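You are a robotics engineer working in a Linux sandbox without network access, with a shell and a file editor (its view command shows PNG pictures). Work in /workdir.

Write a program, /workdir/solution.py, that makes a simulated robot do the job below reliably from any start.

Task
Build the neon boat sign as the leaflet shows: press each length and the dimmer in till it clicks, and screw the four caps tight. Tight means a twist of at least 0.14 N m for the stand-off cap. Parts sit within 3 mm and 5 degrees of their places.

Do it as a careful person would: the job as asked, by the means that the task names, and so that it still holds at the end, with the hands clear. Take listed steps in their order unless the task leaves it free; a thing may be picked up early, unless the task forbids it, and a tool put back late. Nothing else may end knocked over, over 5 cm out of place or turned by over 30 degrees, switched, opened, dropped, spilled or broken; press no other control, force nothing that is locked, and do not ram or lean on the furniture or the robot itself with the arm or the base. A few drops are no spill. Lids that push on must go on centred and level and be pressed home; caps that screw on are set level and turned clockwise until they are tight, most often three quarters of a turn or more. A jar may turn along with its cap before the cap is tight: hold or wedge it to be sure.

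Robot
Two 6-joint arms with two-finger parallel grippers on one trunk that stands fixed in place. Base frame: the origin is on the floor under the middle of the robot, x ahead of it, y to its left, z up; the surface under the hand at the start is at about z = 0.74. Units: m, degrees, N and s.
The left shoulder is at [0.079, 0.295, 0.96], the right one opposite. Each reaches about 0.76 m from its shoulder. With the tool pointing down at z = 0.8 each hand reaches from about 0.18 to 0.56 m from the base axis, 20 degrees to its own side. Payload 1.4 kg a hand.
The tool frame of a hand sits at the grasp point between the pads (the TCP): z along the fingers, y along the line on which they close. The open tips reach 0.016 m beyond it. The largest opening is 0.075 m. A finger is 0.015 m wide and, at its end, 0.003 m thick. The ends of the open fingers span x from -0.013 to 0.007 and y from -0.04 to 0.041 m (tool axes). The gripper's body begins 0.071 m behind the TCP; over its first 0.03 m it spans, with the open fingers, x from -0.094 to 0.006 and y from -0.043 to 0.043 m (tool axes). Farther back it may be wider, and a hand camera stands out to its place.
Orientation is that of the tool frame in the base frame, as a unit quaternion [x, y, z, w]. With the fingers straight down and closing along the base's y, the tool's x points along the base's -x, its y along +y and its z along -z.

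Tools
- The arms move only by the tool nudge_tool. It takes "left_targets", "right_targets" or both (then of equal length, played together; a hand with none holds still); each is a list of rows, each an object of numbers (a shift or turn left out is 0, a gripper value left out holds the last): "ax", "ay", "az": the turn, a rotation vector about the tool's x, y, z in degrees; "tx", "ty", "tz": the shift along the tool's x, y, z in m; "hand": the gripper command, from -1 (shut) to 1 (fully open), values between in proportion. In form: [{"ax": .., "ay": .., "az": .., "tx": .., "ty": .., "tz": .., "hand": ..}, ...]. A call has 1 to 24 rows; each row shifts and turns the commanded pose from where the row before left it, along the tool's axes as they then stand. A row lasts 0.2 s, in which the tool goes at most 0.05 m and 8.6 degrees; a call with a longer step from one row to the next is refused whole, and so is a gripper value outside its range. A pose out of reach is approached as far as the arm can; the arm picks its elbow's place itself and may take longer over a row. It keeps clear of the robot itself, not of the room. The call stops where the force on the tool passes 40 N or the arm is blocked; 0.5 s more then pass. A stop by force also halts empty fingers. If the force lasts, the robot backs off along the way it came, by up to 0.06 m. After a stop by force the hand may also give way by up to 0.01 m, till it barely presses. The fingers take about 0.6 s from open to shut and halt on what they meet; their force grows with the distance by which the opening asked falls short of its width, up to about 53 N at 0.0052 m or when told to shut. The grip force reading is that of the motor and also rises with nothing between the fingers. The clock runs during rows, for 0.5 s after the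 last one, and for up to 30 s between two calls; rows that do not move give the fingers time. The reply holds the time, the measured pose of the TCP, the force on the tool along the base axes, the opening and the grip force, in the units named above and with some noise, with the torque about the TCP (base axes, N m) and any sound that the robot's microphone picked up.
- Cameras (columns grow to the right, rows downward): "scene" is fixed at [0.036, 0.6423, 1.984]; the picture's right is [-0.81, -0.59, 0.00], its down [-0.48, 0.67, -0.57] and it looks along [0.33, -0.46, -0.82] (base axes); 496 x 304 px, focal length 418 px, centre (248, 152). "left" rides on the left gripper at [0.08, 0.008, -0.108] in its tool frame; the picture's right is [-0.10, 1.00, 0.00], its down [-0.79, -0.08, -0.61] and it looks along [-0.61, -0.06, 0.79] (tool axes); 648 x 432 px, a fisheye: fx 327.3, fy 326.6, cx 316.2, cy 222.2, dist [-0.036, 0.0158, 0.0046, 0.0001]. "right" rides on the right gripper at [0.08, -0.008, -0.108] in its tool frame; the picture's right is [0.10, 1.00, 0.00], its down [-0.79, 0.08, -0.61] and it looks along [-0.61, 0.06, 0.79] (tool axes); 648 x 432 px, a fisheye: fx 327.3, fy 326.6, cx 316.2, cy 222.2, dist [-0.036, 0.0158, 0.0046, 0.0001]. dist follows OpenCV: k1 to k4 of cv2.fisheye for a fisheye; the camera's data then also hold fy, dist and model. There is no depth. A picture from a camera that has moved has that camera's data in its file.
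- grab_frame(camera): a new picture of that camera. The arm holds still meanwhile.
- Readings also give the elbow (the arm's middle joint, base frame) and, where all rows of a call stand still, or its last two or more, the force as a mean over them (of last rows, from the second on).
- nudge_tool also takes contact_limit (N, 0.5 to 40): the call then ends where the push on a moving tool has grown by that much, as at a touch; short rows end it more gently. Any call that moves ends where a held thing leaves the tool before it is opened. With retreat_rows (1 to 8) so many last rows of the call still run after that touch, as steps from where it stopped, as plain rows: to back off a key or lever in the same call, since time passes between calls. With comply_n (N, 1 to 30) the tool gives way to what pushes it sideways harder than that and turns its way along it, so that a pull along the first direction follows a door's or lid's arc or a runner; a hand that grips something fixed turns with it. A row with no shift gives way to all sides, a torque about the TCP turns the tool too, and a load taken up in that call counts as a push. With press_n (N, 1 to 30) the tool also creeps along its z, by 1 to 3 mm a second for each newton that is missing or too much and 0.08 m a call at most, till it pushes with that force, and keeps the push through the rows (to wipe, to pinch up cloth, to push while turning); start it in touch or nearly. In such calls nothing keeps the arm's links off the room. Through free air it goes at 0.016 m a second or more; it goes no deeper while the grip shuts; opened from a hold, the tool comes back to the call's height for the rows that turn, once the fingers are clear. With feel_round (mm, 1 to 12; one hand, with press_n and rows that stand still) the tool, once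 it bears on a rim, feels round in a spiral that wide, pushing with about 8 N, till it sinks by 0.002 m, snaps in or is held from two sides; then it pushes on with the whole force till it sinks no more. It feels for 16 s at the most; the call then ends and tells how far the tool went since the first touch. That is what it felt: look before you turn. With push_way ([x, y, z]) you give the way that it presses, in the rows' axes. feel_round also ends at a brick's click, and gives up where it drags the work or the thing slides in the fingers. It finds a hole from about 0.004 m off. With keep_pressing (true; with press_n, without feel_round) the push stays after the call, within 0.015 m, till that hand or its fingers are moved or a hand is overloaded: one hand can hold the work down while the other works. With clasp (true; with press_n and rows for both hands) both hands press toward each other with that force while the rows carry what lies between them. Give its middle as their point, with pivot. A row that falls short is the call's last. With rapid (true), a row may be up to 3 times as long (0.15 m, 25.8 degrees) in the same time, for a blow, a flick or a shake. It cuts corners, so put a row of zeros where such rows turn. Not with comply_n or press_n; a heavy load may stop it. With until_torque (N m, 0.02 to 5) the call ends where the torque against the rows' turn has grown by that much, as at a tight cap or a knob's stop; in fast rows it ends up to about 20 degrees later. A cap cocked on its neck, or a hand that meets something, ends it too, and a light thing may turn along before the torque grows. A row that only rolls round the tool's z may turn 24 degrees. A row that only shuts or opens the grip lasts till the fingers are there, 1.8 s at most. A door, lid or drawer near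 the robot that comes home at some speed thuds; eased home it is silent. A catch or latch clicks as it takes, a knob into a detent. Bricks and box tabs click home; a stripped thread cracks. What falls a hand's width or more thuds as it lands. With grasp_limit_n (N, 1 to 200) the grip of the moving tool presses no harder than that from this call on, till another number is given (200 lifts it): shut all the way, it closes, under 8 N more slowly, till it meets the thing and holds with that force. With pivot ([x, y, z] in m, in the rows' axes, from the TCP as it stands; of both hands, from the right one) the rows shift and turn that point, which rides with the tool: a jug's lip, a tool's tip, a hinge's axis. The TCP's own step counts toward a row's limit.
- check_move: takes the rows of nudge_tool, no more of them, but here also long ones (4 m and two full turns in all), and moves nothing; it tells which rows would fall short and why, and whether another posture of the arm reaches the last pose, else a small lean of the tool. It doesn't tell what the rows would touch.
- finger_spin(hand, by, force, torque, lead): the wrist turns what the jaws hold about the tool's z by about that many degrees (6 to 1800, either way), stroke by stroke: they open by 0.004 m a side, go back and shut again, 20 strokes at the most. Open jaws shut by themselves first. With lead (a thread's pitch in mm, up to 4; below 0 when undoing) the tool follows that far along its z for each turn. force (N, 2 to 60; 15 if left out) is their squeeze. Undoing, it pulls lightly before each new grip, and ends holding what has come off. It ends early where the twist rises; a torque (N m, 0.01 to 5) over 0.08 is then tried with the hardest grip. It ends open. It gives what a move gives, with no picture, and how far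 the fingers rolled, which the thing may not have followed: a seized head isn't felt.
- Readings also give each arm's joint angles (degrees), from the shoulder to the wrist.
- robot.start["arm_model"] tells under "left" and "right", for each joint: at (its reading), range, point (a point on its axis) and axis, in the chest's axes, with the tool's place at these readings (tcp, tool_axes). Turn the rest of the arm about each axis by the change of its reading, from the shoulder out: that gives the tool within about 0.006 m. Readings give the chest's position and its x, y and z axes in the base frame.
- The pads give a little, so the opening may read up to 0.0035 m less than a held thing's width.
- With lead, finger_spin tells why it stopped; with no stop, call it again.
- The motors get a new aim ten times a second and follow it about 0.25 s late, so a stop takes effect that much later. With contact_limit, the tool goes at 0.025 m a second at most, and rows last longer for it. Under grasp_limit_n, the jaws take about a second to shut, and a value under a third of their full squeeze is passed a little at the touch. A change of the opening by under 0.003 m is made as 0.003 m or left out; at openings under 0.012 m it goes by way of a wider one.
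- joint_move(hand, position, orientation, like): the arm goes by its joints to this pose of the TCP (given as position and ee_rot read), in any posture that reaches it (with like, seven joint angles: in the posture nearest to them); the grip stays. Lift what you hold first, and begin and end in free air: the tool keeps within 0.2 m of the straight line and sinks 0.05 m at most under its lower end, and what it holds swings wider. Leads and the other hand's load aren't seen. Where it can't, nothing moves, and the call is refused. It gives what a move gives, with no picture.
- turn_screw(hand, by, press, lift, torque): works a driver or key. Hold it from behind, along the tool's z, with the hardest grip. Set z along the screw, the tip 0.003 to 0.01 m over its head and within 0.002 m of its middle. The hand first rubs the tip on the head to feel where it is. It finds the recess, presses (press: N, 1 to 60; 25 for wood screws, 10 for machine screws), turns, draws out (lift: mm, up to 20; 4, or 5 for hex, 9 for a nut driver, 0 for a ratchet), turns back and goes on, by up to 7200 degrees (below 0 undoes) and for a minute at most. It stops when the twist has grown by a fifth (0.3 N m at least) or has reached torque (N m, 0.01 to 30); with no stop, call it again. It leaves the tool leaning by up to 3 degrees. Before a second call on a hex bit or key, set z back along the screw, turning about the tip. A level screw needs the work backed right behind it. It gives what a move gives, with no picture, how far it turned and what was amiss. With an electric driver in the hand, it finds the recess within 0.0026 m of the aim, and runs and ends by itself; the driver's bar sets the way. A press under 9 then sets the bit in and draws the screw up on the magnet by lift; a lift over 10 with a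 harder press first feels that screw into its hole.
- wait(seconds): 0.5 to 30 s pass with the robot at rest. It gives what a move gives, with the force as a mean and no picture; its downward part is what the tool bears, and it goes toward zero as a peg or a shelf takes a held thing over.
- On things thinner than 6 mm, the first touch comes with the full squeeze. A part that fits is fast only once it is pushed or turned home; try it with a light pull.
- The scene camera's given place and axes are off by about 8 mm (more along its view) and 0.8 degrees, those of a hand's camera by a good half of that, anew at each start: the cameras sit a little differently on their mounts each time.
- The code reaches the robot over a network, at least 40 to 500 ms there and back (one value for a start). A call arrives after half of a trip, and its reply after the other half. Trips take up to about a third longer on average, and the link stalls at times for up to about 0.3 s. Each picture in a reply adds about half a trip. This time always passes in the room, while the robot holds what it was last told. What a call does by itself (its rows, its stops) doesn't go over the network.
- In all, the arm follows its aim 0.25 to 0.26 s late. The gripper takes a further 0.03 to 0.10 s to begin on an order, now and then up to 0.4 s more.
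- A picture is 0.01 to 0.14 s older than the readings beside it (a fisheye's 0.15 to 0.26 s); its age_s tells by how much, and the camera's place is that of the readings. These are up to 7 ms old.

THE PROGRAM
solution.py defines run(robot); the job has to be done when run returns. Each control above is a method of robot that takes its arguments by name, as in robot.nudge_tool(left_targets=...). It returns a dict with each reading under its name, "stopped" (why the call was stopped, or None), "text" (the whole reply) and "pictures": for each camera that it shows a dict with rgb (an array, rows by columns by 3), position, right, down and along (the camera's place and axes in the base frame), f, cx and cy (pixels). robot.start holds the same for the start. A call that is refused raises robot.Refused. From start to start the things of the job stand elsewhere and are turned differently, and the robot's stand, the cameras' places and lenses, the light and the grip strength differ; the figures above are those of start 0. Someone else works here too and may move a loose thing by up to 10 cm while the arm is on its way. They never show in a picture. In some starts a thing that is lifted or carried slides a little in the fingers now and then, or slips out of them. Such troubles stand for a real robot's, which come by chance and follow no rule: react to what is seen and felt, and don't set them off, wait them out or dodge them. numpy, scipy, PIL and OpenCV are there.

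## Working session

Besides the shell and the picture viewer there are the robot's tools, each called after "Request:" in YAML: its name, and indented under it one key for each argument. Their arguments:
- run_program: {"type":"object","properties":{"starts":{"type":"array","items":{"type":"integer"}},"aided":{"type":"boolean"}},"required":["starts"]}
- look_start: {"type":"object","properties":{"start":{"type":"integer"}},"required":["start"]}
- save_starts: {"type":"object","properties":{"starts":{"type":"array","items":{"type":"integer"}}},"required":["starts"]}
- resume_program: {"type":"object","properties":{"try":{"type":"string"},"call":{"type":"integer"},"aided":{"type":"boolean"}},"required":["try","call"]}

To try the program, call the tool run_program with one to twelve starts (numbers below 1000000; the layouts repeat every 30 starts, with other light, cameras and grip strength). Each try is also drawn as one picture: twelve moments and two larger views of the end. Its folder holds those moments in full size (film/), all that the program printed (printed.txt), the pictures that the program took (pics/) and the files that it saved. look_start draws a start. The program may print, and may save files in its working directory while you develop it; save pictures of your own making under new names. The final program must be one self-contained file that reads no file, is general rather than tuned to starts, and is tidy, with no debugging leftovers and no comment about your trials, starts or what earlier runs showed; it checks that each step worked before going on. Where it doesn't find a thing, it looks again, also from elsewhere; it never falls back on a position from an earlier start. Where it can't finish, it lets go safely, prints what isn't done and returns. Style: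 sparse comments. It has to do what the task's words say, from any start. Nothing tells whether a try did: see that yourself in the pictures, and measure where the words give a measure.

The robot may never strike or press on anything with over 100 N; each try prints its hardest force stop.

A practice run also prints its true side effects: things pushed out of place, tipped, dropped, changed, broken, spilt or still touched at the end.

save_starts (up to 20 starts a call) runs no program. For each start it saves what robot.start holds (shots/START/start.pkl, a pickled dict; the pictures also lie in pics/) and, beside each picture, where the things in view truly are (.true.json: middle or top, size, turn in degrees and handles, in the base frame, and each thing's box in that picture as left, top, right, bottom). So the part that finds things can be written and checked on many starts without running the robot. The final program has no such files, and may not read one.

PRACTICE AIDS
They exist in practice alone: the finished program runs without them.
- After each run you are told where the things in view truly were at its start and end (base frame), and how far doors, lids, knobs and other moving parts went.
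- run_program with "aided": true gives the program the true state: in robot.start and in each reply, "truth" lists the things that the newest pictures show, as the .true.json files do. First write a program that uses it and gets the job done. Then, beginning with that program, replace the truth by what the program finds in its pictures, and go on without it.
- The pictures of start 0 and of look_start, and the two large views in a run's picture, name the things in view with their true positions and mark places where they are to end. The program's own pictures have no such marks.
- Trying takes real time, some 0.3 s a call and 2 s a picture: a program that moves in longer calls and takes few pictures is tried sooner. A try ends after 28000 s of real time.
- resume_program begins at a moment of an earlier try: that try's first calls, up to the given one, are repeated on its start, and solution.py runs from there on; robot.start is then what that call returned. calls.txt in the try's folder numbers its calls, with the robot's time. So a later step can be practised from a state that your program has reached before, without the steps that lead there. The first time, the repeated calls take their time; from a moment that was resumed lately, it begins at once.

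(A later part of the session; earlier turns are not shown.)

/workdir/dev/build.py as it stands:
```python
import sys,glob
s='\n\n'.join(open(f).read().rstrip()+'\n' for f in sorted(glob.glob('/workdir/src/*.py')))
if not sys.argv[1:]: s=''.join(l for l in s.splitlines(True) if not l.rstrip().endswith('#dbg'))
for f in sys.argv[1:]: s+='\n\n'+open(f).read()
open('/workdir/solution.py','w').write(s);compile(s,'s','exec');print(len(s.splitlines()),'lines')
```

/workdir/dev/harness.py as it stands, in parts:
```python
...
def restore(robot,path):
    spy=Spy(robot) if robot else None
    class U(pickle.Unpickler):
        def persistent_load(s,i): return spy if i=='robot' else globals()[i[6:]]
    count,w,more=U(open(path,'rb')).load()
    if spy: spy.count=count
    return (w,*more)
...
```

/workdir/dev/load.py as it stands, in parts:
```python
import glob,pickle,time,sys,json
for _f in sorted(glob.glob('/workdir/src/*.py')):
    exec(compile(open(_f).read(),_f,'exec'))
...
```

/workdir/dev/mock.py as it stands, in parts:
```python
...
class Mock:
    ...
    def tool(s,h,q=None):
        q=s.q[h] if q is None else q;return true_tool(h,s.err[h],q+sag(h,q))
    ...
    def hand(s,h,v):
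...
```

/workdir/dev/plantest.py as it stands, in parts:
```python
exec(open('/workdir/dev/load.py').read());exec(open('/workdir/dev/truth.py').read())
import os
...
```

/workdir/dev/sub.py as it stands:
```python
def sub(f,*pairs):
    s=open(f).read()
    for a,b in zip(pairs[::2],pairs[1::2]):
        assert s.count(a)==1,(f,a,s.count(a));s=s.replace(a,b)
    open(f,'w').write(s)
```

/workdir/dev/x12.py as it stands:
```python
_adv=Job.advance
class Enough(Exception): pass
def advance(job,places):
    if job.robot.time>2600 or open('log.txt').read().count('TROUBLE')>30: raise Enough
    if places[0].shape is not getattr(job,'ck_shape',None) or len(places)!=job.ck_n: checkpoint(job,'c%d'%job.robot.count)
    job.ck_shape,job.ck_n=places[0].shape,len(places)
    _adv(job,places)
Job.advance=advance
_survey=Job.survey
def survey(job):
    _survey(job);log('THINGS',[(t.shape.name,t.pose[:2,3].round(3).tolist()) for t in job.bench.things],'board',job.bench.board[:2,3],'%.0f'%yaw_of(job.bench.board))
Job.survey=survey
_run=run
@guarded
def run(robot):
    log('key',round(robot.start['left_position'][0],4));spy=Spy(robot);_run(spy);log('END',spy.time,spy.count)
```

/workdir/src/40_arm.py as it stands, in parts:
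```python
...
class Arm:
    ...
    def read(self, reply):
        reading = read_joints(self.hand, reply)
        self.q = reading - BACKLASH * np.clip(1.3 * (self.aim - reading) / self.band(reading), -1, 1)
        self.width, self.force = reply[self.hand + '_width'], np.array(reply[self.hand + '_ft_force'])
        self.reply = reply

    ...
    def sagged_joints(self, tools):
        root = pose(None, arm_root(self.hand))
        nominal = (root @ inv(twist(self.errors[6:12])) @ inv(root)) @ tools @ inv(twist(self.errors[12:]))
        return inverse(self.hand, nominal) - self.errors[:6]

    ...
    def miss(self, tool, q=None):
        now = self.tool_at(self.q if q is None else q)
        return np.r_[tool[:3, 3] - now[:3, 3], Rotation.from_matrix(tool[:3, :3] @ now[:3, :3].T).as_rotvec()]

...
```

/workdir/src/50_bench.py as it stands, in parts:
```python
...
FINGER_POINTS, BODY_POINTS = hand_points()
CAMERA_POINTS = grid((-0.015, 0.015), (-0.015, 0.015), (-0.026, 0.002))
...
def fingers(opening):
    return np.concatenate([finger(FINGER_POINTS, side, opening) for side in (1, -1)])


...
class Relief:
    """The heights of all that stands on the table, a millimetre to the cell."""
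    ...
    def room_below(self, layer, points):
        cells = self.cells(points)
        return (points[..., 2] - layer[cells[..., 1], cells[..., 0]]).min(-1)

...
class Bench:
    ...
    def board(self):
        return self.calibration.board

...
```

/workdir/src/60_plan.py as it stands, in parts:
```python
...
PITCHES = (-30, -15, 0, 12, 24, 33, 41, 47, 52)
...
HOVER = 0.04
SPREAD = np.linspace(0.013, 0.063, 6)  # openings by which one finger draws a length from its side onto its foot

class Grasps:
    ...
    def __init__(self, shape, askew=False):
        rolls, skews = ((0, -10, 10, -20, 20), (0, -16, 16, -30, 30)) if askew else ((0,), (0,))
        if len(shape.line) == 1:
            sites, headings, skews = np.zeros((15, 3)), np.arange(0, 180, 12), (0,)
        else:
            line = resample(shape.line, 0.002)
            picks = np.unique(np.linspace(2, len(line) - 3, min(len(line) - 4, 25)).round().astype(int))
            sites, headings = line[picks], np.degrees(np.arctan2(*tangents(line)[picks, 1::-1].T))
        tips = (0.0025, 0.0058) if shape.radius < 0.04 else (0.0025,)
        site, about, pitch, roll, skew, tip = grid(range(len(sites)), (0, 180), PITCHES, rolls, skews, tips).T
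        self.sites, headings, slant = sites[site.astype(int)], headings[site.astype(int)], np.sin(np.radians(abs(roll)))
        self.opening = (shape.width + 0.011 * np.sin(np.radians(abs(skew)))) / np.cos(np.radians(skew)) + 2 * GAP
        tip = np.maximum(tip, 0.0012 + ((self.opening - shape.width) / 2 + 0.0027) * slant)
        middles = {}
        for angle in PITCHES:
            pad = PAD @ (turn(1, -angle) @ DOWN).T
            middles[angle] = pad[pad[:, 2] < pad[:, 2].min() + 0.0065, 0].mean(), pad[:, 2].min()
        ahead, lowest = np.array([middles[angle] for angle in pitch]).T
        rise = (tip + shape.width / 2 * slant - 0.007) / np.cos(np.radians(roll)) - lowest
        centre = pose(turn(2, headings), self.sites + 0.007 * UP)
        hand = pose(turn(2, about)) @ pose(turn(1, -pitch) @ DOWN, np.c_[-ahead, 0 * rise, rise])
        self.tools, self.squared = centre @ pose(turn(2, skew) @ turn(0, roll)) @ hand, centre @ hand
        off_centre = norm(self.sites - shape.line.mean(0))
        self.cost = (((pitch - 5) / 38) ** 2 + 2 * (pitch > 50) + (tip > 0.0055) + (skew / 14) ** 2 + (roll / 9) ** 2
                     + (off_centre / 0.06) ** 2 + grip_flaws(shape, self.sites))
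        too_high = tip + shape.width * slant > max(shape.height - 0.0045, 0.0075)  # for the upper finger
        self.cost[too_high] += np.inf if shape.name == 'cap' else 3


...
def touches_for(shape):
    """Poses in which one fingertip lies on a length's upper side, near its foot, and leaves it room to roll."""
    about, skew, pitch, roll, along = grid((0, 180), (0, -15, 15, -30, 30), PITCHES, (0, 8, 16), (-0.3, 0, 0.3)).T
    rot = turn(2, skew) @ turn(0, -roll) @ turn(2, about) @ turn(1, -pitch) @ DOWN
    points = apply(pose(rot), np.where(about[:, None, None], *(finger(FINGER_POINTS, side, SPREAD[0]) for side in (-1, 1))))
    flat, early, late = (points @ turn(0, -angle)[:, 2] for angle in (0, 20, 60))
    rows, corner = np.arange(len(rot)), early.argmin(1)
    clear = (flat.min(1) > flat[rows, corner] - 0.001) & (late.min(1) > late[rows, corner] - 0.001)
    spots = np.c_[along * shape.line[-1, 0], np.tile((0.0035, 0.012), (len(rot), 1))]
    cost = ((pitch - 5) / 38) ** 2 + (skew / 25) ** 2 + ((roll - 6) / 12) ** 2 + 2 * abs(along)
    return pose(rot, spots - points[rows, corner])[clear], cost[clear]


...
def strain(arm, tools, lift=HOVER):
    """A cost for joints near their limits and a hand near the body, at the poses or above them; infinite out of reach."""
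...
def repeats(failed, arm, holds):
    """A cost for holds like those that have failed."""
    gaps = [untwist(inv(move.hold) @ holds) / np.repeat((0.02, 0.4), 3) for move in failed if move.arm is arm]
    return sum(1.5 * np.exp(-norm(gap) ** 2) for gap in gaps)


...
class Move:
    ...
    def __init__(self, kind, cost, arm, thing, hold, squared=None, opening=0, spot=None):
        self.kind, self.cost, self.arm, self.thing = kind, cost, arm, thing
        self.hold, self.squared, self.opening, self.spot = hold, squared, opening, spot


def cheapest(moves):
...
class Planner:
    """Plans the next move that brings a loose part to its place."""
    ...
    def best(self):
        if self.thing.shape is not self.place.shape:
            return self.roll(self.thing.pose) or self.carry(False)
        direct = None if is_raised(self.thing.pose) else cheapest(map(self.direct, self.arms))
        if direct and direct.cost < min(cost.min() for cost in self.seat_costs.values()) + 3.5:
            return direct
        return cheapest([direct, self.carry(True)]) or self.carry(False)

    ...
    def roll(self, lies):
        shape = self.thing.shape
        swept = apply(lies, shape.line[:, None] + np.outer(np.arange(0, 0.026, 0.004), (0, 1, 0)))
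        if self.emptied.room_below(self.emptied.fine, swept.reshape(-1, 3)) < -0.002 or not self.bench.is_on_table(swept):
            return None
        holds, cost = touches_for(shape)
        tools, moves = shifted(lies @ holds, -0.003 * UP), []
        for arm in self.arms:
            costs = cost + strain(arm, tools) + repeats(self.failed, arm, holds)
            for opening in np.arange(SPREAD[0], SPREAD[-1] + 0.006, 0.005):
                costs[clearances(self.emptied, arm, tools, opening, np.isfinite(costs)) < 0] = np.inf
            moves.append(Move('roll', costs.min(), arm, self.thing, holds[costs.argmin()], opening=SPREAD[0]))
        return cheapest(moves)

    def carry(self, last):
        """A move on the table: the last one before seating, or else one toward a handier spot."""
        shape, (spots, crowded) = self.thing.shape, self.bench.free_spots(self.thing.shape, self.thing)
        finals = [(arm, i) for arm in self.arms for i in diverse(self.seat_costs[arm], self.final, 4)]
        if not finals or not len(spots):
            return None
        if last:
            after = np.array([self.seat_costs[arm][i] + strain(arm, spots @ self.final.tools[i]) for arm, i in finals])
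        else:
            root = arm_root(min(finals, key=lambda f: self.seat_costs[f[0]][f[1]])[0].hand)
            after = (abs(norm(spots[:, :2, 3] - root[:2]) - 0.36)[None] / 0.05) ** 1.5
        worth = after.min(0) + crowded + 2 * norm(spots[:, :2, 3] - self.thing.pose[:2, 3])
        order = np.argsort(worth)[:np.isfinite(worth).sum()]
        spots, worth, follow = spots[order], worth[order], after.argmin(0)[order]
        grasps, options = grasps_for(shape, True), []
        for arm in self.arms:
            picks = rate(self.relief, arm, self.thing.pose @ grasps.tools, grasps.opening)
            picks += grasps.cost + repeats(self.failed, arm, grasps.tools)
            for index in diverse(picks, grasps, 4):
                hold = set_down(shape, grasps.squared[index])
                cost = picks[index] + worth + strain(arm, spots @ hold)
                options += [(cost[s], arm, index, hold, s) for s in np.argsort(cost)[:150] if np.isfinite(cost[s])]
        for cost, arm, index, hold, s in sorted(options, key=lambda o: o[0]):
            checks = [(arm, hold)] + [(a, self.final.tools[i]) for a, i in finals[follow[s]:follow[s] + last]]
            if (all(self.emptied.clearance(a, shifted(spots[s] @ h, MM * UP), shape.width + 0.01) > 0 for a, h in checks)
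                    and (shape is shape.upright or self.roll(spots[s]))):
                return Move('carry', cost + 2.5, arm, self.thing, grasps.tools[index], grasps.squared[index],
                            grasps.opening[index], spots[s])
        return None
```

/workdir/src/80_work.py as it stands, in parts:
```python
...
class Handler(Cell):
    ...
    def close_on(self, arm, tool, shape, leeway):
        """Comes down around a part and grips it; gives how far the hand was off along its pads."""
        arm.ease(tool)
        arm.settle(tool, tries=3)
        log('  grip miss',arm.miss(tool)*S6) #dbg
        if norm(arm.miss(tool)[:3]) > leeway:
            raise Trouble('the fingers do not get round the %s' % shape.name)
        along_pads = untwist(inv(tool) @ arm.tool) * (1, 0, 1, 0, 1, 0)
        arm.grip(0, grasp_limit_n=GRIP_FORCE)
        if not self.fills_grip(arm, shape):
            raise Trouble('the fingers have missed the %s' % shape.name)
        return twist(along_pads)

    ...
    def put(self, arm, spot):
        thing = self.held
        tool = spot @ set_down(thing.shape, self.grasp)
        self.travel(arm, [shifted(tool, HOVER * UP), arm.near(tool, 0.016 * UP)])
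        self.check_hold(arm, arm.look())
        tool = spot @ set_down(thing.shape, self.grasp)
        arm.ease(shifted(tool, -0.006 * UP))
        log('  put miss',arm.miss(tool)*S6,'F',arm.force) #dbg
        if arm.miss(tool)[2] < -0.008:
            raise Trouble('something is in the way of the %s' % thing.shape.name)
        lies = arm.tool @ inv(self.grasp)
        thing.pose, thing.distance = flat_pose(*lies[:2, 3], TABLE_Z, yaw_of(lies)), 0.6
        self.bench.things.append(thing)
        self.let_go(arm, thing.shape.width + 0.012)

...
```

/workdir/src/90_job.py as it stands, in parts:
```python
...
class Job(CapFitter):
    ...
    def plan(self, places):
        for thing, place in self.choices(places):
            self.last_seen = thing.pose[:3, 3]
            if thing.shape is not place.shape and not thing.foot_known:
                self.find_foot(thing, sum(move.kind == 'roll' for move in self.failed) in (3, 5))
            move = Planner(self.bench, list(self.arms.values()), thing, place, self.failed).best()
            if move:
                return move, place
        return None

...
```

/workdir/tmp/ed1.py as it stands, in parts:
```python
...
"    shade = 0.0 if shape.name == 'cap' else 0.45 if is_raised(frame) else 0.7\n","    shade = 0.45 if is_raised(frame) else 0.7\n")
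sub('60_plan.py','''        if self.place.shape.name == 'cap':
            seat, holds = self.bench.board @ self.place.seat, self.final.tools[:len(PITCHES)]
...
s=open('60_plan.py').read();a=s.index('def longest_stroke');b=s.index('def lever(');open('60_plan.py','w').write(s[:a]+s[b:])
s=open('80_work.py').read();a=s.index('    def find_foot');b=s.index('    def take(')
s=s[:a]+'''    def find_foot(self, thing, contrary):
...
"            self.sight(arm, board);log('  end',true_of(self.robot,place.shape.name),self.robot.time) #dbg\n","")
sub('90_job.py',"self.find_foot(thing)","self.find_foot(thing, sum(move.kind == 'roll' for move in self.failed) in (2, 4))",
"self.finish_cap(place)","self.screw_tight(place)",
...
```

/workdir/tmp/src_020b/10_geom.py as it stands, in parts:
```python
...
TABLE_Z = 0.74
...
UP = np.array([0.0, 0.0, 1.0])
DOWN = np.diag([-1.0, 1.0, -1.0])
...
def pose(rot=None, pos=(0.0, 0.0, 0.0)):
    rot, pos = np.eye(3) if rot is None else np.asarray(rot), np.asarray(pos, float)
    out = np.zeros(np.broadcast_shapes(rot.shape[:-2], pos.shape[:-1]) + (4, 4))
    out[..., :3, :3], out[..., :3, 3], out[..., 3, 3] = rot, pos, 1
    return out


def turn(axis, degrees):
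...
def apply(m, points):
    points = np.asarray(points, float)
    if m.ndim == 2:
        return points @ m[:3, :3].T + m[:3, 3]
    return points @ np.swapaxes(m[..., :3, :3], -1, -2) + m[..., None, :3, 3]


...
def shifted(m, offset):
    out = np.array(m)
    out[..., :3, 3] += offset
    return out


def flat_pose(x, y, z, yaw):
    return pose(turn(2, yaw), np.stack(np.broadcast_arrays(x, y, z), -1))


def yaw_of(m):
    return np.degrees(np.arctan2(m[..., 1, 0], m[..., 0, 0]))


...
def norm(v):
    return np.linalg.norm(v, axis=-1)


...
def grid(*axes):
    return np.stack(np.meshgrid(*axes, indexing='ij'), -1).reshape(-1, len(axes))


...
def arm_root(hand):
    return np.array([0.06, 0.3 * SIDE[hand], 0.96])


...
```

```bash
cd /workdir; cp -r src tmp/src_025; cat > tmp/e1.py <<'E'
import sys;sys.path.insert(0,'/workdir/dev')
from sub import sub
P='/workdir/src/'
sub(P+'60_plan.py',
"(0, -15, 15, -30, 30), PITCHES, (0, 8, 16), (-0.3, 0, 0.3)).T","(0, -15, 15, -30, 30), (-15, 0, 12, 24), (0, 8, 16), (-0.3, 0, 0.3)).T",
"((0, -10, 10, -20, 20), (0, -16, 16, -30, 30))","((0, -10, 10, -20, 20), (0, -16, 16, -30, 30, -44, 44))",
"        self.hold, self.squared, self.opening, self.spot = hold, squared, opening, spot\n",
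"        self.hold, self.squared, self.opening, self.spot = hold, squared, opening, spot\n        self.origin = thing and thing.pose[:3, 3]\n",
"            return self.roll(self.thing.pose) or self.carry(False)\n",
"            roll = self.roll(self.thing.pose)\n            return roll if roll and roll.cost < EASY_ROLL else self.carry(False) or roll\n",
"""        tools, moves = shifted(lies @ holds, -0.003 * UP), []
        for arm in self.arms:
            costs = cost + strain(arm, tools) + repeats(self.failed, arm, holds)
""","""        tools, moves = shifted(lies @ holds, -0.003 * UP), []
        cost = cost + sum(1.5 for move in self.failed if move.kind == 'roll' and norm(move.origin - lies[:3, 3]) < 0.05)
        for arm in self.arms:
            cramped = (0.27 - norm(tools[:, :2, 3] - arm_root(arm.hand)[:2])).clip(0)  # there the shoulder presses askew
            costs = cost + (cramped / 0.04) ** 2 + strain(arm, tools) + repeats(self.failed, arm, holds)
""",
"""                    and (shape is shape.upright or self.roll(spots[s]))):""",
"""                    and (shape is shape.upright or self.rolls_easily(spots[s]))):""",
"""    def carry(self, last):""","""    def rolls_easily(self, lies):
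        roll = self.roll(lies)
        return roll and roll.cost < EASY_ROLL - 1

    def carry(self, last):""",
"SPREAD = np.linspace","EASY_ROLL = 3.2  # the cost up to which a length is rolled where it lies\nSPREAD = np.linspace")
sub(P+'80_work.py',
"""        if norm(arm.miss(tool)[:3]) > leeway:
            raise""","""        miss = arm.miss(tool)[:3]
        if max(abs(miss @ tool[:3, 1]), 1.4 * -miss[2], norm(miss) / 2) > leeway:
            raise""",
"""        thing.pose, thing.distance = flat_pose(*lies[:2, 3], TABLE_Z, yaw_of(lies)), 0.6
""","""        thing.pose, thing.distance, thing.foot_known = flat_pose(*lies[:2, 3], TABLE_Z, yaw_of(lies)), 0.6, False
""")
sub(P+'90_job.py',"for move in self.failed) in (3, 5))","for move in self.failed) == 5)")
E
python3 tmp/e1.py; cat dev/sub.py dev/load.py; (OMP_NUM_THREADS=1 python3 dev/plantest.py $(seq 0 2 28) > tmp/pt_a.txt 2>&1 &  OMP_NUM_THREADS=1 timeout 560 python3 dev/plantest.py $(seq 1 2 29) > tmp/pt_b.txt 2>&1; wait); cat tmp/pt_a.txt tmp/pt_b.txt | sort -n | cut -c1-260
```

```text
def sub(f,*pairs):
    s=open(f).read()
    for a,b in zip(pairs[::2],pairs[1::2]):
        assert s.count(a)==1,(f,a,s.count(a));s=s.replace(a,b)
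    open(f,'w').write(s)
import glob,pickle,time,sys,json
for _f in sorted(glob.glob('/workdir/src/*.py')):
    exec(compile(open(_f).read(),_f,'exec'))
np.set_printoptions(precision=3,suppress=True,linewidth=200)
def draw(picture,frame,shape,im,col=(255,0,255),sc=1):
    pts,_,_=outline_in(picture,frame,shape)
    for u in picture.pixels(frame,pts): cv2.circle(im,tuple(int(round(c*16)) for c in (u+.5)*sc-.5),12,col,-1,cv2.LINE_AA,4)
Still running in the background as job /tmp/bash_jobs.1000/5f6eb8be94da (pid 11361).
```

```bash
cd /workdir; cat tmp/pt_a.txt tmp/pt_b.txt | sort -n | cut -c1-260
```

```text
0 29 44s wave:r0 wave:rM>r1 hull:l0 deck:lR>l1 mast:l1 penn:lM>lR>r6/10 jib:l0 main:lM>r1 hori:rR>r1 sun:rM>r1 long:lR>l2 shor:lR>l2 gull:r3s gull:r5s dimm:l2 cap:r0:142 cap:r3:67 cap:r0:142 cap:rM>l1:97
1 29 40s wave:r1 wave:r0 hull:lM15>l1 deck:lR>l1 mast:rR>r0 penn:lM11>rR>r3s jib:r0 main:r1 hori:rR>r0 sun:rM>r1 long:lR>l0 shor:lR>l2 gull:r3s gull:rM>r3s dimm:r3 cap:r2:75 cap:r2:142 cap:r1:135 cap:r0:15
2 26 39s wave:r1 wave:r0 hull:lM>l0 deck:lR>lM>l0 mast:l0 penn:lR>l3 jib:l0 main:r1 hori:rR>r0 sun:r2 long:lR>l1 shor:lR>l1 gull:r3s gull:r3s dimm:l1 cap:r0:142 cap:r0:142 cap:r0:142 cap:r1:97
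3 30 62s wave:rM>r1 wave:r1 hull:lM>l0 deck:lR>l0 mast:r0 penn:lR>lM>r2 jib:lM>l1 main:r0 hori:rR>r1 sun:r1 long:lR>lM>r0 shor:lR>lM>r2 gull:r3s gull:r3s dimm:l2 cap:r0:142 cap:r0:142 cap:r0:112 cap:r1:142
4 27 36s wave:r0 wave:r0 hull:l0 deck:lR>l1 mast:l1 penn:lR>l8/16 jib:l1 main:lM>r1 hori:rR>r1 sun:rM>r1 long:lR>l2 shor:lR>l2 gull:r4s gull:r2 dimm:l1 cap:r0:142 cap:r0:105 cap:r1:142 cap:rM>l1:90
5 30 42s wave:r0 wave:rM>r1 hull:lM>l0 deck:lR>l0 mast:l1 penn:lR>l5 jib:lM>r1 main:l0 hori:rR>r0 sun:rM>r2 long:lM>lR>l0 shor:lR>l2 gull:r3s gull:rM>r3s dimm:l4 cap:r7:22 cap:r1:90 cap:r1:90 cap:r2:82
6 27 38s wave:r1 wave:r1 hull:l1 deck:rR>r0 mast:lR>l0 penn:lR>l4 jib:lM>l0 main:l1 hori:rR>r0 sun:r4s long:lR>l1 shor:lR>l2 gull:r3s gull:r3s dimm:l1 cap:r0:142 cap:r1:82 cap:r0:127 cap:rM9>l0:142
7 29 43s wave:r0 wave:r1 hull:l0 deck:lR>r0 mast:lR>l1 penn:lR>l8/16 jib:l1 main:lM>r1 hori:rR>r1 sun:r1 long:lM>lR>r0 shor:lR>l2 gull:rM>r4s gull:r4s dimm:l2 cap:r0:142 cap:r0:90 cap:r0:142 cap:rM>l1:90
8 30 55s wave:r3 wave:r1 hull:lM>l0 deck:lM>lR>l0 mast:rM17>rR>r0 penn:lR>lM>l2 jib:l1 main:r1 hori:rR>r1 sun:r1 long:lR>l1 shor:lR>r2 gull:r3s gull:rM9>r4s dimm:l1 cap:r0:142 cap:r0:142 cap:r0:142 cap:r2:15
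9 29 49s wave:rM>r0 wave:r0 hull:lM>l1 deck:rM>rR>r0 mast:lR>l0 penn:rM10>rR>r1 jib:l0 main:l1 hori:rR>r1 sun:r1 long:lR>l0 shor:lR>l2 gull:r3s gull:r5s dimm:l1 cap:r1:127 cap:r1:142 cap:r1:90 cap:r1:60
10 28 46s wave:r1 wave:rM>r1 hull:r0 deck:lR>l0 mast:r0 penn:lR>lM>r5/10 jib:l1 main:lM>r0 hori:rR>r1 sun:r1 long:lM>lR>r0 shor:lR>r5 gull:r6s gull:r3s dimm:l2 cap:r0:142 cap:r1:135 cap:r1:142 cap:r1:67
11 29 37s wave:l0 wave:r1 hull:l0 deck:lR>l3 mast:lR>l1 penn:lR>l11/23 jib:lM>l1 main:lM>r1 hori:rR>r0 sun:r1 long:rR>r0 shor:lR>l2 gull:r6s gull:rM>r3s dimm:l2 cap:r1:142 cap:r1:82 cap:r1:67 cap:rM>l1:52
12 28 44s wave:r1 wave:r1 hull:l1 deck:lR>l0 mast:l1 penn:lR>l6s/10 jib:l1 main:l1 hori:rM>rR>r0 sun:r1 long:lR>l1 shor:lM>lR>l1 gull:rM>r4s gull:r3s dimm:l2 cap:r1:142 cap:r0:90 cap:r1:52 cap:rM>l0:105
13 28 49s wave:r1 wave:r1 hull:l1 deck:l0 mast:l1 penn:lR>lM>r6/10 jib:lM>l1 main:lM>r1 hori:r1 sun:r1 long:lM>lR>r0 shor:rR>r2 gull:rM>r4s gull:r3s dimm:l1 cap:r0:142 cap:r1:127 cap:r1:142 cap:rM>l1:97
14 28 58s wave:rM14>r0 wave:r1 hull:lM>l0 deck:lR>l0 mast:r0 penn:lR>l4 jib:l3 main:lM>r1 hori:rR>r1 sun:r1 long:lM>rR>r1 shor:lR>r2 gull:r7s gull:r3s dimm:l1 cap:r0:142 cap:r0:142 cap:r1:97 cap:r1:82
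15 26 46s wave:r0 wave:rM>r0 hull:l2 deck:l0 mast:r0 penn:lR>l3 jib:l1 main:r1 hori:rR>r1 sun:rM14>r1 long:lR>l1 shor:lR>l2 gull:r4s gull:r3 dimm:lM>l1 cap:r0:142 cap:r0:142 cap:r0:142 cap:r0:105
16 31 58s wave:r1 wave:r1 hull:r0 deck:l1 mast:lR>lM>r0 penn:lR>r7/16 jib:lM>r1 main:lM>r0 hori:rR>r1 sun:rM>r1 long:lM>lR>r1 shor:lR>lM>r2 gull:r5s gull:rM>r3s dimm:l2 cap:r0:142 cap:NONE cap:r0:142 cap:r1:75
17 30 46s wave:r1 wave:r1 hull:l0 deck:lM17>lR>l0 mast:l1 penn:lR>l8/16 jib:lM>l1 main:lM>r1 hori:rM>rR>r0 sun:r3 long:lR>l2 shor:lR>l2 gull:rM>r4s gull:r3s dimm:l2 cap:r0:142 cap:r1:105 cap:r0:135 cap:rM>l1:90
18 27 46s wave:rM>r1 wave:r1 hull:l4 deck:lR>l1 mast:lR>l0 penn:lR>l2 jib:lM>l1 main:l1 hori:rR>r1 sun:r1 long:lR>l2 shor:lR>l2 gull:r4s gull:r3s dimm:l2 cap:r0:142 cap:r1:142 cap:r1:127 cap:r2:7
19 29 58s wave:r1 wave:r0 hull:l1 deck:lR>l1 mast:r1 penn:lR>lM>r4/10 jib:l1 main:r1 hori:rM13>rR>r1 sun:r1 long:lR>lM>r1 shor:lR>lM>r2 gull:r4s gull:rM>r3s dimm:l1 cap:r0:142 cap:r0:120 cap:r1:142 cap:r1:90
20 31 52s wave:r1 wave:r1 hull:lM>r1 deck:lR>lM>r1 mast:rR>r0 penn:lR>l1 jib:lM>r1 main:lM>r1 hori:rR>r0 sun:rM11>r1 long:lR>r1 shor:lR>l4/5 gull:r3s gull:r4s dimm:lM>r2 cap:r0:75 cap:r0:120 cap:r0:142 cap:r4:7
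21 27 46s wave:l2 wave:r0 hull:lM>l0 deck:lR>l3 mast:l0 penn:lR>l2 jib:l0 main:l1 hori:rR>r0 sun:r1 long:lR>l0 shor:lR>l1 gull:rM>l3s gull:r3s dimm:l2 cap:r0:142 cap:r0:142 cap:r2:52 cap:rM>l0:142
22 30 54s wave:r1 wave:r1 hull:r1 deck:r1 mast:lR>lM>r0 penn:lM17>lR>r6/16 jib:lM>l1 main:r2 hori:rM>lR>r1 sun:r1 long:lR>lM>r1 shor:lR>lM>r2 gull:r5s gull:r3s dimm:l2 cap:r0:142 cap:r0:75 cap:r0:142 cap:r2:52
```

```bash
cd /workdir; sleep 100; cat tmp/pt_a.txt tmp/pt_b.txt | sort -n | tail -7 | cut -c1-260; cat > tmp/capchk.py <<'E'
exec(open('/workdir/dev/an.py').read())
for d in sys.argv[1:]:
    job=restore(None,d)[0];b=job.bench;arms=list(job.arms.values())
    for p in b.places[:-4]: p.state='seated'
    caps=[t for t in b.things if t.shape.name=='cap'];b.things=caps;o=[]
    for t in caps:
        m=Planner(b,arms,t,b.places[-4]).best()
        o.append('%s %s'%(t.pose[:2,3].round(2),m and '%s%s%.0f'%(m.kind,m.arm.hand[0],m.cost)))
    print(d.split('/')[1],b.board[:2,3].round(2),' | '.join(o),flush=True)
E
OMP_NUM_THREADS=1 python3 tmp/capchk.py runs/022_*/ck_survey.pkl
```

```text
18 27 46s wave:rM>r1 wave:r1 hull:l4 deck:lR>l1 mast:lR>l0 penn:lR>l2 jib:lM>l1 main:l1 hori:rR>r1 sun:r1 long:lR>l2 shor:lR>l2 gull:r4s gull:r3s dimm:l2 cap:r0:142 cap:r1:142 cap:r1:127 cap:r2:7
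19 29 58s wave:r1 wave:r0 hull:l1 deck:lR>l1 mast:r1 penn:lR>lM>r4/10 jib:l1 main:r1 hori:rM13>rR>r1 sun:r1 long:lR>lM>r1 shor:lR>lM>r2 gull:r4s gull:rM>r3s dimm:l1 cap:r0:142 cap:r0:120 cap:r1:142 cap:r1:90
20 31 52s wave:r1 wave:r1 hull:lM>r1 deck:lR>lM>r1 mast:rR>r0 penn:lR>l1 jib:lM>r1 main:lM>r1 hori:rR>r0 sun:rM11>r1 long:lR>r1 shor:lR>l4/5 gull:r3s gull:r4s dimm:lM>r2 cap:r0:75 cap:r0:120 cap:r0:142 cap:r4:7
21 27 46s wave:l2 wave:r0 hull:lM>l0 deck:lR>l3 mast:l0 penn:lR>l2 jib:l0 main:l1 hori:rR>r0 sun:r1 long:lR>l0 shor:lR>l1 gull:rM>l3s gull:r3s dimm:l2 cap:r0:142 cap:r0:142 cap:r2:52 cap:rM>l0:142
22 30 54s wave:r1 wave:r1 hull:r1 deck:r1 mast:lR>lM>r0 penn:lM17>lR>r6/16 jib:lM>l1 main:r2 hori:rM>lR>r1 sun:r1 long:lR>lM>r1 shor:lR>lM>r2 gull:r5s gull:r3s dimm:l2 cap:r0:142 cap:r0:75 cap:r0:142 cap:r2:52
24 29 53s wave:rM>r1 wave:r1 hull:l0 deck:lR>l0 mast:lR>r1 penn:lR>l4/5 jib:lM>l1 main:r1 hori:rR>r0 sun:r1 long:lR>l1 shor:lR>lM>r2 gull:rM>r3s gull:r4s dimm:l1 cap:r1:67 cap:r0:142 cap:r0:112 cap:r2:22
26 31 53s wave:l0 wave:r1 hull:l0 deck:lR>l1 mast:lR>l2 penn:rR>r6/16 jib:lM>l1 main:lM>r1 hori:rM>lR>r0 sun:r1 long:lM17>lR>r0 shor:lR>l3 gull:rM>r4s gull:r3s dimm:lM25>l1 cap:r1:142 cap:r1:135 cap:r0:142 cap:r4:0
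022_start0 [ 0.5  -0.05] [ 0.7  -0.55] seatr5 | [ 0.5  -0.43] seatr0 | [ 0.58 -0.27] seatr0 | [ 0.67 -0.12] None
022_start1 [ 0.4  -0.18] [ 0.23 -0.75] seatr4 | [ 0.54 -0.68] carryr7 | [ 0.48 -0.59] seatr4 | [ 0.57 -0.42] seatr4
022_start10 [ 0.48 -0.13] [ 0.33 -0.47] seatr0 | [ 0.57 -0.46] seatr0 | [ 0.29 -0.29] seatr0
022_start12 [0.48 0.05] [ 0.53 -0.49] seatr0 | [ 0.58 -0.4 ] seatr0 | [ 0.44 -0.44] seatr0 | [ 0.29 -0.3 ] seatr0
022_start16 [ 0.5  -0.17] [ 0.35 -0.44] seatr0 | [ 0.56 -0.59] seatr1 | [ 0.46 -0.4 ] seatr0
022_start18 [ 0.37 -0.05] [ 0.24 -0.51] seatr0 | [ 0.63 -0.3 ] seatr3 | [ 0.69 -0.27] seatr3
022_start20 [ 0.41 -0.14] [ 0.55 -0.43] seatr0 | [ 0.49 -0.42] seatr0 | [ 0.62 -0.11] seatr1
022_start22 [ 0.52 -0.17] [ 0.34 -0.59] seatr0 | [ 0.43 -0.61] seatr0 | [ 0.51 -0.57] seatr0 | [ 0.56 -0.45] seatr0
022_start26 [ 0.5 -0.1] [ 0.66 -0.24] seatr1 | [ 0.55 -0.6 ] seatr0 | [ 0.61 -0.56] seatr1 | [ 0.6  -0.38] seatr0
022_start28 [ 0.38 -0.03] [ 0.44 -0.49] seatr1 | [ 0.42 -0.54] seatr1 | [ 0.5  -0.29] seatr1 | [ 0.29 -0.34] seatr2
```

```bash
cd /workdir; cat tmp/pt_a.txt tmp/pt_b.txt | sort -n | tail -2 | cut -c1-260; cat > tmp/capd.py <<'E'
exec(open('/workdir/dev/an.py').read())
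job=restore(None,'runs/022_start0/ck_survey.pkl')[0];b=job.bench;arm=job.arms['right']
caps=[t for t in b.things if t.shape.name=='cap'];print([t.pose[:2,3] for t in caps],b.board[:2,3],yaw_of(b.board));t=caps[-1];b.things=caps
for state in ('empty','seated'):
  for p in b.places[:-4]: p.state=state
  rel=Relief(b)
  for roll in (0,10,-10,15,-15,20,-20,25,-25):
    h,p=grid(np.arange(0,360,4),np.arange(-20,54,2)).T
    rot=turn(2,h)@turn(0,roll)@turn(1,-p)@DOWN
    pts=apply(pose(rot),fingers(0.033));low=pts[...,2].min(1)
    tools=pose(rot,t.pose[:3,3]-apply(pose(rot),np.array([[0,0,0.013]]))[:,0]*(1,1,0)+np.outer(0.0015-low,UP))
    c=strain(arm,tools);ok=np.isfinite(c)
    if not ok.any(): continue
    body=apply(tools[ok],np.r_[BODY_POINTS,apply(arm.mount,CAMERA_POINTS)])
    r=rel.room_below(rel.coarse,body)-.005;f=rel.room_below(rel.fine,apply(tools[ok],fingers(.033)))
    i=np.where(f>0,r,-1).argmax();print(state,roll,'room %.1f'%(r[i]*1000),'head',h[ok][i],'pitch',p[ok][i],'strain %.1f'%c[ok][i],arm.sagged_joints(tools[ok][i]))
E
OMP_NUM_THREADS=1 python3 tmp/capd.py
```

```text
26 31 53s wave:l0 wave:r1 hull:l0 deck:lR>l1 mast:lR>l2 penn:rR>r6/16 jib:lM>l1 main:lM>r1 hori:rM>lR>r0 sun:r1 long:lM17>lR>r0 shor:lR>l3 gull:rM>r4s gull:r3s dimm:lM25>l1 cap:r1:142 cap:r1:135 cap:r0:142 cap:r4:0
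28 30 53s wave:r1 wave:r6 hull:lM>l1 deck:lR>l1 mast:rM24>rR>r0 penn:lR>l2 jib:lM>l1 main:l1 hori:rR>r1 sun:rM>r1 long:lR>l0 shor:lR>l1 gull:r4s gull:rM>r3s dimm:l5 cap:r1:52 cap:r3:45 cap:r1:82 cap:r2:37
[array([ 0.7 , -0.55]), array([ 0.5 , -0.43]), array([ 0.58, -0.27]), array([ 0.67, -0.12])] [ 0.5  -0.05] -89.83719643993891
empty 0 room 9.4 head 12 pitch 36 strain 1.8 [ 16.23  78.   -54.7   34.59  -1.15   3.98]
empty 10 room 10.6 head 336 pitch 36 strain 2.0 [ 17.94  77.71 -54.66  37.09 -15.31  40.7 ]
empty -10 room 8.9 head 28 pitch 34 strain 2.7 [ 17.37  78.95 -57.39  37.07  -0.91 -13.83]
empty 15 room 17.5 head 332 pitch 32 strain 2.0 [ 16.46  77.35 -54.56  37.98 -10.93  45.68]
empty -15 room 6.1 head 24 pitch 34 strain 2.5 [ 19.31  78.93 -56.9   36.18  -8.39 -11.82]
empty 20 room 18.0 head 328 pitch 26 strain 3.0 [ 14.46  78.67 -57.65  40.85  -4.62  49.95]
empty -20 room -14.5 head 0 pitch 44 strain 1.1 [ 23.6   78.69 -52.42  29.25 -28.88   5.41]
empty 25 room 16.1 head 328 pitch 22 strain 1.7 [ 12.45  76.88 -53.18  37.17   2.44  50.22]
empty -25 room -14.2 head 0 pitch 44 strain 2.9 [ 24.77  83.15 -60.78  34.07 -33.19   3.22]
seated 0 room -6.6 head 4 pitch 36 strain 2.7 [ 17.19  79.4  -57.67  36.84  -6.34  11.31]
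seated 10 room 4.4 head 340 pitch 36 strain 1.3 [ 17.44  76.3  -51.62  34.42 -12.79  36.82]
seated -10 room -0.6 head 28 pitch 34 strain 2.7 [ 17.37  78.95 -57.39  37.07  -0.91 -13.83]
seated 15 room 15.6 head 336 pitch 32 strain 1.7 [ 15.94  76.72 -53.14  36.46  -8.45  41.83]
seated -15 room -0.4 head 24 pitch 34 strain 2.5 [ 19.31  78.93 -56.9   36.18  -8.39 -11.82]
seated 20 room 17.0 head 328 pitch 26 strain 3.0 [ 14.46  78.67 -57.65  40.85  -4.62  49.95]
seated -20 room -16.6 head 0 pitch 44 strain 1.1 [ 23.6   78.69 -52.42  29.25 -28.88   5.41]
seated 25 room 16.1 head 328 pitch 22 strain 1.7 [ 12.45  76.88 -53.18  37.17   2.44  50.22]
seated -25 room -16.3 head 0 pitch 44 strain 2.9 [ 24.77  83.15 -60.78  34.07 -33.19   3.22]
```

```bash
cd /workdir; cat > tmp/e2.py <<'E'
import sys;sys.path.insert(0,'/workdir/dev')
from sub import sub
P='/workdir/src/'
sub(P+'60_plan.py',
"""        if len(shape.line) == 1:
            sites, headings, skews = np.zeros((15, 3)), np.arange(0, 180, 12), (0,)
""","""        pitches = PITCHES + (28, 36, 38, 44) * (askew and shape.radius < 0.04)
        if len(shape.line) == 1:
            sites, headings, skews = np.zeros((15, 3)), np.arange(0, 180, 12), (0,)
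            rolls = 0.7 * np.array(rolls)
""",
"(0, 180), PITCHES, rolls, skews, tips).T","(0, 180), pitches, rolls, skews, tips).T",
"        for angle in PITCHES:\n","        for angle in pitches:\n",
"""        too_high = tip + shape.width * slant > max(shape.height - 0.0045, 0.0075)  # for the upper finger
        self.cost[too_high] += np.inf if shape.name == 'cap' else 3
""","""        bite = shape.height - tip - shape.width * slant  # of the upper finger
        self.cost += 3 * (bite < 0.0045) + np.where((bite < 0.0028) & (shape.name == 'cap'), np.inf, 0)
""")
E
python3 tmp/e2.py; OMP_NUM_THREADS=1 python3 tmp/capchk.py runs/022_start0/ck_survey.pkl; (OMP_NUM_THREADS=1 timeout 280 python3 dev/plantest.py 23 25 27 29 > tmp/pt_b.txt 2>&1 &); cat dev/mock.py | head -30;  OMP_NUM_THREADS=1 timeout 280 python3 dev/mock.py 3 2>&1 | tail -12 | cut -c1-200; cut -c1-260 tmp/pt_b.txt
```

```text
# crude stand-in for the robot: play-operator joints, flat-shaded pictures, height-only contact.  usage: mock.py START [troubles]
import os,sys,time as _t
exec(open('/workdir/dev/plantest.py').read().split("if __name__")[0])
RGB=dict(red=(200,40,40),orange=(240,140,30),yellow=(235,220,60),green=(40,200,60),blue=(30,110,230),purple=(140,60,200),pink=(240,130,190),white=(230,230,230),grey=(130,130,132),steel=(150,150,152))
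class Mock:
    class Refused(Exception): pass
    def __init__(s,start,trouble=0):
        s.start=pickle.load(open(f'/workdir/shots/{start%40}/start.pkl','rb'));s.t=0;s.rng=np.random.default_rng(start);s.trouble=trouble
        b,_=setup(start%40);s.board=b.board;s.things=b.things;s.places=b.places
        s.q={h:read_joints(h,s.start) for h in SIDE};s.aim={h:v.copy() for h,v in s.q.items()};s.w={h:.075 for h in SIDE};s.F={h:np.zeros(3) for h in SIDE}
        s.err={h:ERROR_MEAN+ERROR_SPREAD*s.rng.normal(size=18)*.6 for h in SIDE};s.held={};s.text='';s.fixed=[];s.rays={};s.stopped=None;s.turned={}
        s.tex=np.full((1080,1440,3),45,np.uint8)
        for p in s.places[:14]: cv2.polylines(s.tex,[np.int32((apply(p.seat,p.shape.line)[:,:2]+BOARD_HALF)*4000*16)],False,(150,150,150),11,cv2.LINE_AA,4)
    def tool(s,h,q=None):
        q=s.q[h] if q is None else q;return true_tool(h,s.err[h],q+sag(h,q))
    def reply(s):
        r=dict(time_s=s.t,stopped=s.stopped,text=s.text,pictures={});s.text='';s.stopped=None
        for h,q in s.q.items():
            q=q+BACKLASH*np.clip(s.aim[h]-q,-1,1);side=SIDE[h];r[h+'_joint angles']=[-side*q[0],q[1],0,q[2]+90,q[3],side*q[4]+90,-side*q[5]]
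            r[h+'_position']=forward(h,q)[:3,3];r[h+'_width']=s.w[h];r[h+'_ft_force']=s.F[h];r[h+'_moment']=[0,0,0];r[h+'_grip_force']=0
        return r
    def seat_of(s,t,frame):
        for p in s.places:
            if p.shape is t.shape:
                for a in p.shape.turns if t.shape.name!='cap' else [yaw_of(inv(s.board@p.seat)@frame)]:
                    f=s.board@p.seat@pose(turn(2,a))
                    if norm((apply(frame,t.shape.line)-apply(f,t.shape.line))[:,:2]).max()<.0028: return f
    def floor(s,pts): return np.where((abs(apply(inv(s.board),pts)[:,:2])-BOARD_HALF).max(1)<0,BOARD_Z,TABLE_Z)
    def gap(s,h,q):
        T=s.tool(h,q);pts=apply(T,fingers(s.w[h])[::3]);g=(pts[:,2]-s.floor(pts)).min();s.on=None
  File "/workdir/solution.py", line 2280, in call
    try: r=f(**k)
           ~^^^^^
  File "/workdir/dev/mock.py", line 84, in nudge_tool
    s.go(h,inverse(h,forward(h,s.aim[h])@twist(x)));s.t+=.2
    ~~~~^^^^^^^^^^^^^^^^^^^^^^^^^^^^^^^^^^^^^^^^^^^
  File "/workdir/dev/mock.py", line 42, in go
    assert np.isfinite(aim).all(),'row out of reach'
           ~~~~~~~~~~~~~~~~~~~~^^
AssertionError: row out of reach

t 6 cpu 1 fixed 0
Traceback (most recent call last):
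  File "/workdir/dev/plantest.py", line 33, in <module>
    pl=Planner(bench,arms,th,place);m=pl.best();n+=1
                                      ~~~~~~~^^
  File "/workdir/src/60_plan.py", line 217, in best
    return cheapest([direct, self.carry(True)]) or self.carry(False)
                             ~~~~~~~~~~^^^^^^
  File "/workdir/src/60_plan.py", line 259, in carry
    grasps, options = grasps_for(shape, True), []
                      ~~~~~~~~~~^^^^^^^^^^^^^
  File "/workdir/src/60_plan.py", line 16, in __init__
    pitches = PITCHES + (28, 36, 38, 44) * (askew and shape.radius < 0.04)
                        ~~~~~~~~~~~~~~~~~^~~~~~~~~~~~~~~~~~~~~~~~~~~~~~~~~
TypeError: can't multiply sequence by non-int of type 'numpy.bool'Traceback (most recent call last):
  File "/workdir/tmp/capchk.py", line 7, in <module>
    m=Planner(b,arms,t,b.places[-4]).best()
  File "/workdir/src/60_plan.py", line 217, in best
    return cheapest([direct, self.carry(True)]) or self.carry(False)
                             ~~~~~~~~~~^^^^^^
  File "/workdir/src/60_plan.py", line 259, in carry
    grasps, options = grasps_for(shape, True), []
                      ~~~~~~~~~~^^^^^^^^^^^^^
  File "/workdir/src/60_plan.py", line 16, in __init__
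    pitches = PITCHES + (28, 36, 38, 44) * (askew and shape.radius < 0.04)
                        ~~~~~~~~~~~~~~~~~^~~~~~~~~~~~~~~~~~~~~~~~~~~~~~~~~
TypeError: can't multiply sequence by non-int of type 'numpy.bool'
```

```bash
cd /workdir; sed -i 's/pitches = PITCHES + (28, 36, 38, 44) \* (askew and shape.radius < 0.04)/pitches = PITCHES + ((28, 36, 38, 44) if askew and shape.radius < 0.04 else ())/' src/60_plan.py; sed -i 's/time>2600/time>2700/' dev/x12.py; python3 dev/build.py dev/harness.py dev/x12.py; OMP_NUM_THREADS=1 python3 tmp/capchk.py runs/022_start0/ck_survey.pkl; (OMP_NUM_THREADS=1 timeout 400 python3 dev/plantest.py 23 25 27 29 > tmp/pt_b.txt 2>&1 &);  OMP_NUM_THREADS=1 timeout 400 python3 dev/mock.py 3 2>&1 | tail -12 | cut -c1-200; cut -c1-260 tmp/pt_b.txt; ls -t log.txt tmp/log.txt tmp/*/log.txt 2>/dev/null | head -2
```

```text
2355 lines
022_start0 [ 0.5  -0.05] [ 0.7  -0.55] seatr5 | [ 0.5  -0.43] seatr0 | [ 0.58 -0.27] seatr0 | [ 0.67 -0.12] carryr11
  File "/workdir/solution.py", line 2262, in build
    self.fill(list(step))
    ~~~~~~~~~^^^^^^^^^^^^
  File "/workdir/solution.py", line 2234, in fill
    self.advance(unfilled)
    ~~~~~~~~~~~~^^^^^^^^^^
  File "/workdir/solution.py", line 2343, in advance
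    if job.robot.time>2700 or open('log.txt').read().count('TROUBLE')>30: raise Enough
                                                                          ^^^^^^^^^^^^
sol.Enough

t 1918 cpu 321 fixed 14
23 28 54s wave:rM12>r0 wave:r1 hull:l1 deck:l1 mast:lR>l0 penn:lM>lR>l2 jib:l2 main:l1 hori:rR>r0 sun:r1 long:lR>l0 shor:lR>l1 gull:r3s gull:rM>r3s dimm:lM>l1 cap:r2:112 cap:r0:142 cap:r0:97 cap:r2:45
25 27 47s wave:l0 wave:r1 hull:l1 deck:l0 mast:l0 penn:lR>l3 jib:lM>l1 main:lM>l1 hori:rR>r0 sun:r1 long:lR>l1 shor:lR>l2 gull:rM>r3s gull:r4s dimm:l2 cap:r0:142 cap:r1:82 cap:r0:135 cap:rM>l0:142
27 28 52s wave:rM>r0 wave:r1 hull:lM>l0 deck:lR>l0 mast:r1 penn:lR>lM>r2 jib:l0 main:r2 hori:rR>r0 sun:r1 long:lR>l2 shor:lR>l2 gull:r3s gull:rM>r3s dimm:l1 cap:r0:142 cap:r0:142 cap:r0:142 cap:r1:67
29 29 42s wave:r1 wave:r1 hull:l1 deck:lR>l0 mast:lM>lR>l0 penn:lR>l7/16 jib:lM>l0 main:lM>l2 hori:rR>r1 sun:r1 long:lR>l0 shor:lR>l1 gull:r3s gull:r3s dimm:l1 cap:r0:142 cap:r0:120 cap:r0:120 cap:rM>l0:112
tmp/m3/log.txt
tmp/m20/log.txt
```

```bash
cd /workdir; python3 dev/build.py dev/harness.py dev/x12.py; cp -r src tmp/src_026
```

```text
2355 lines
```

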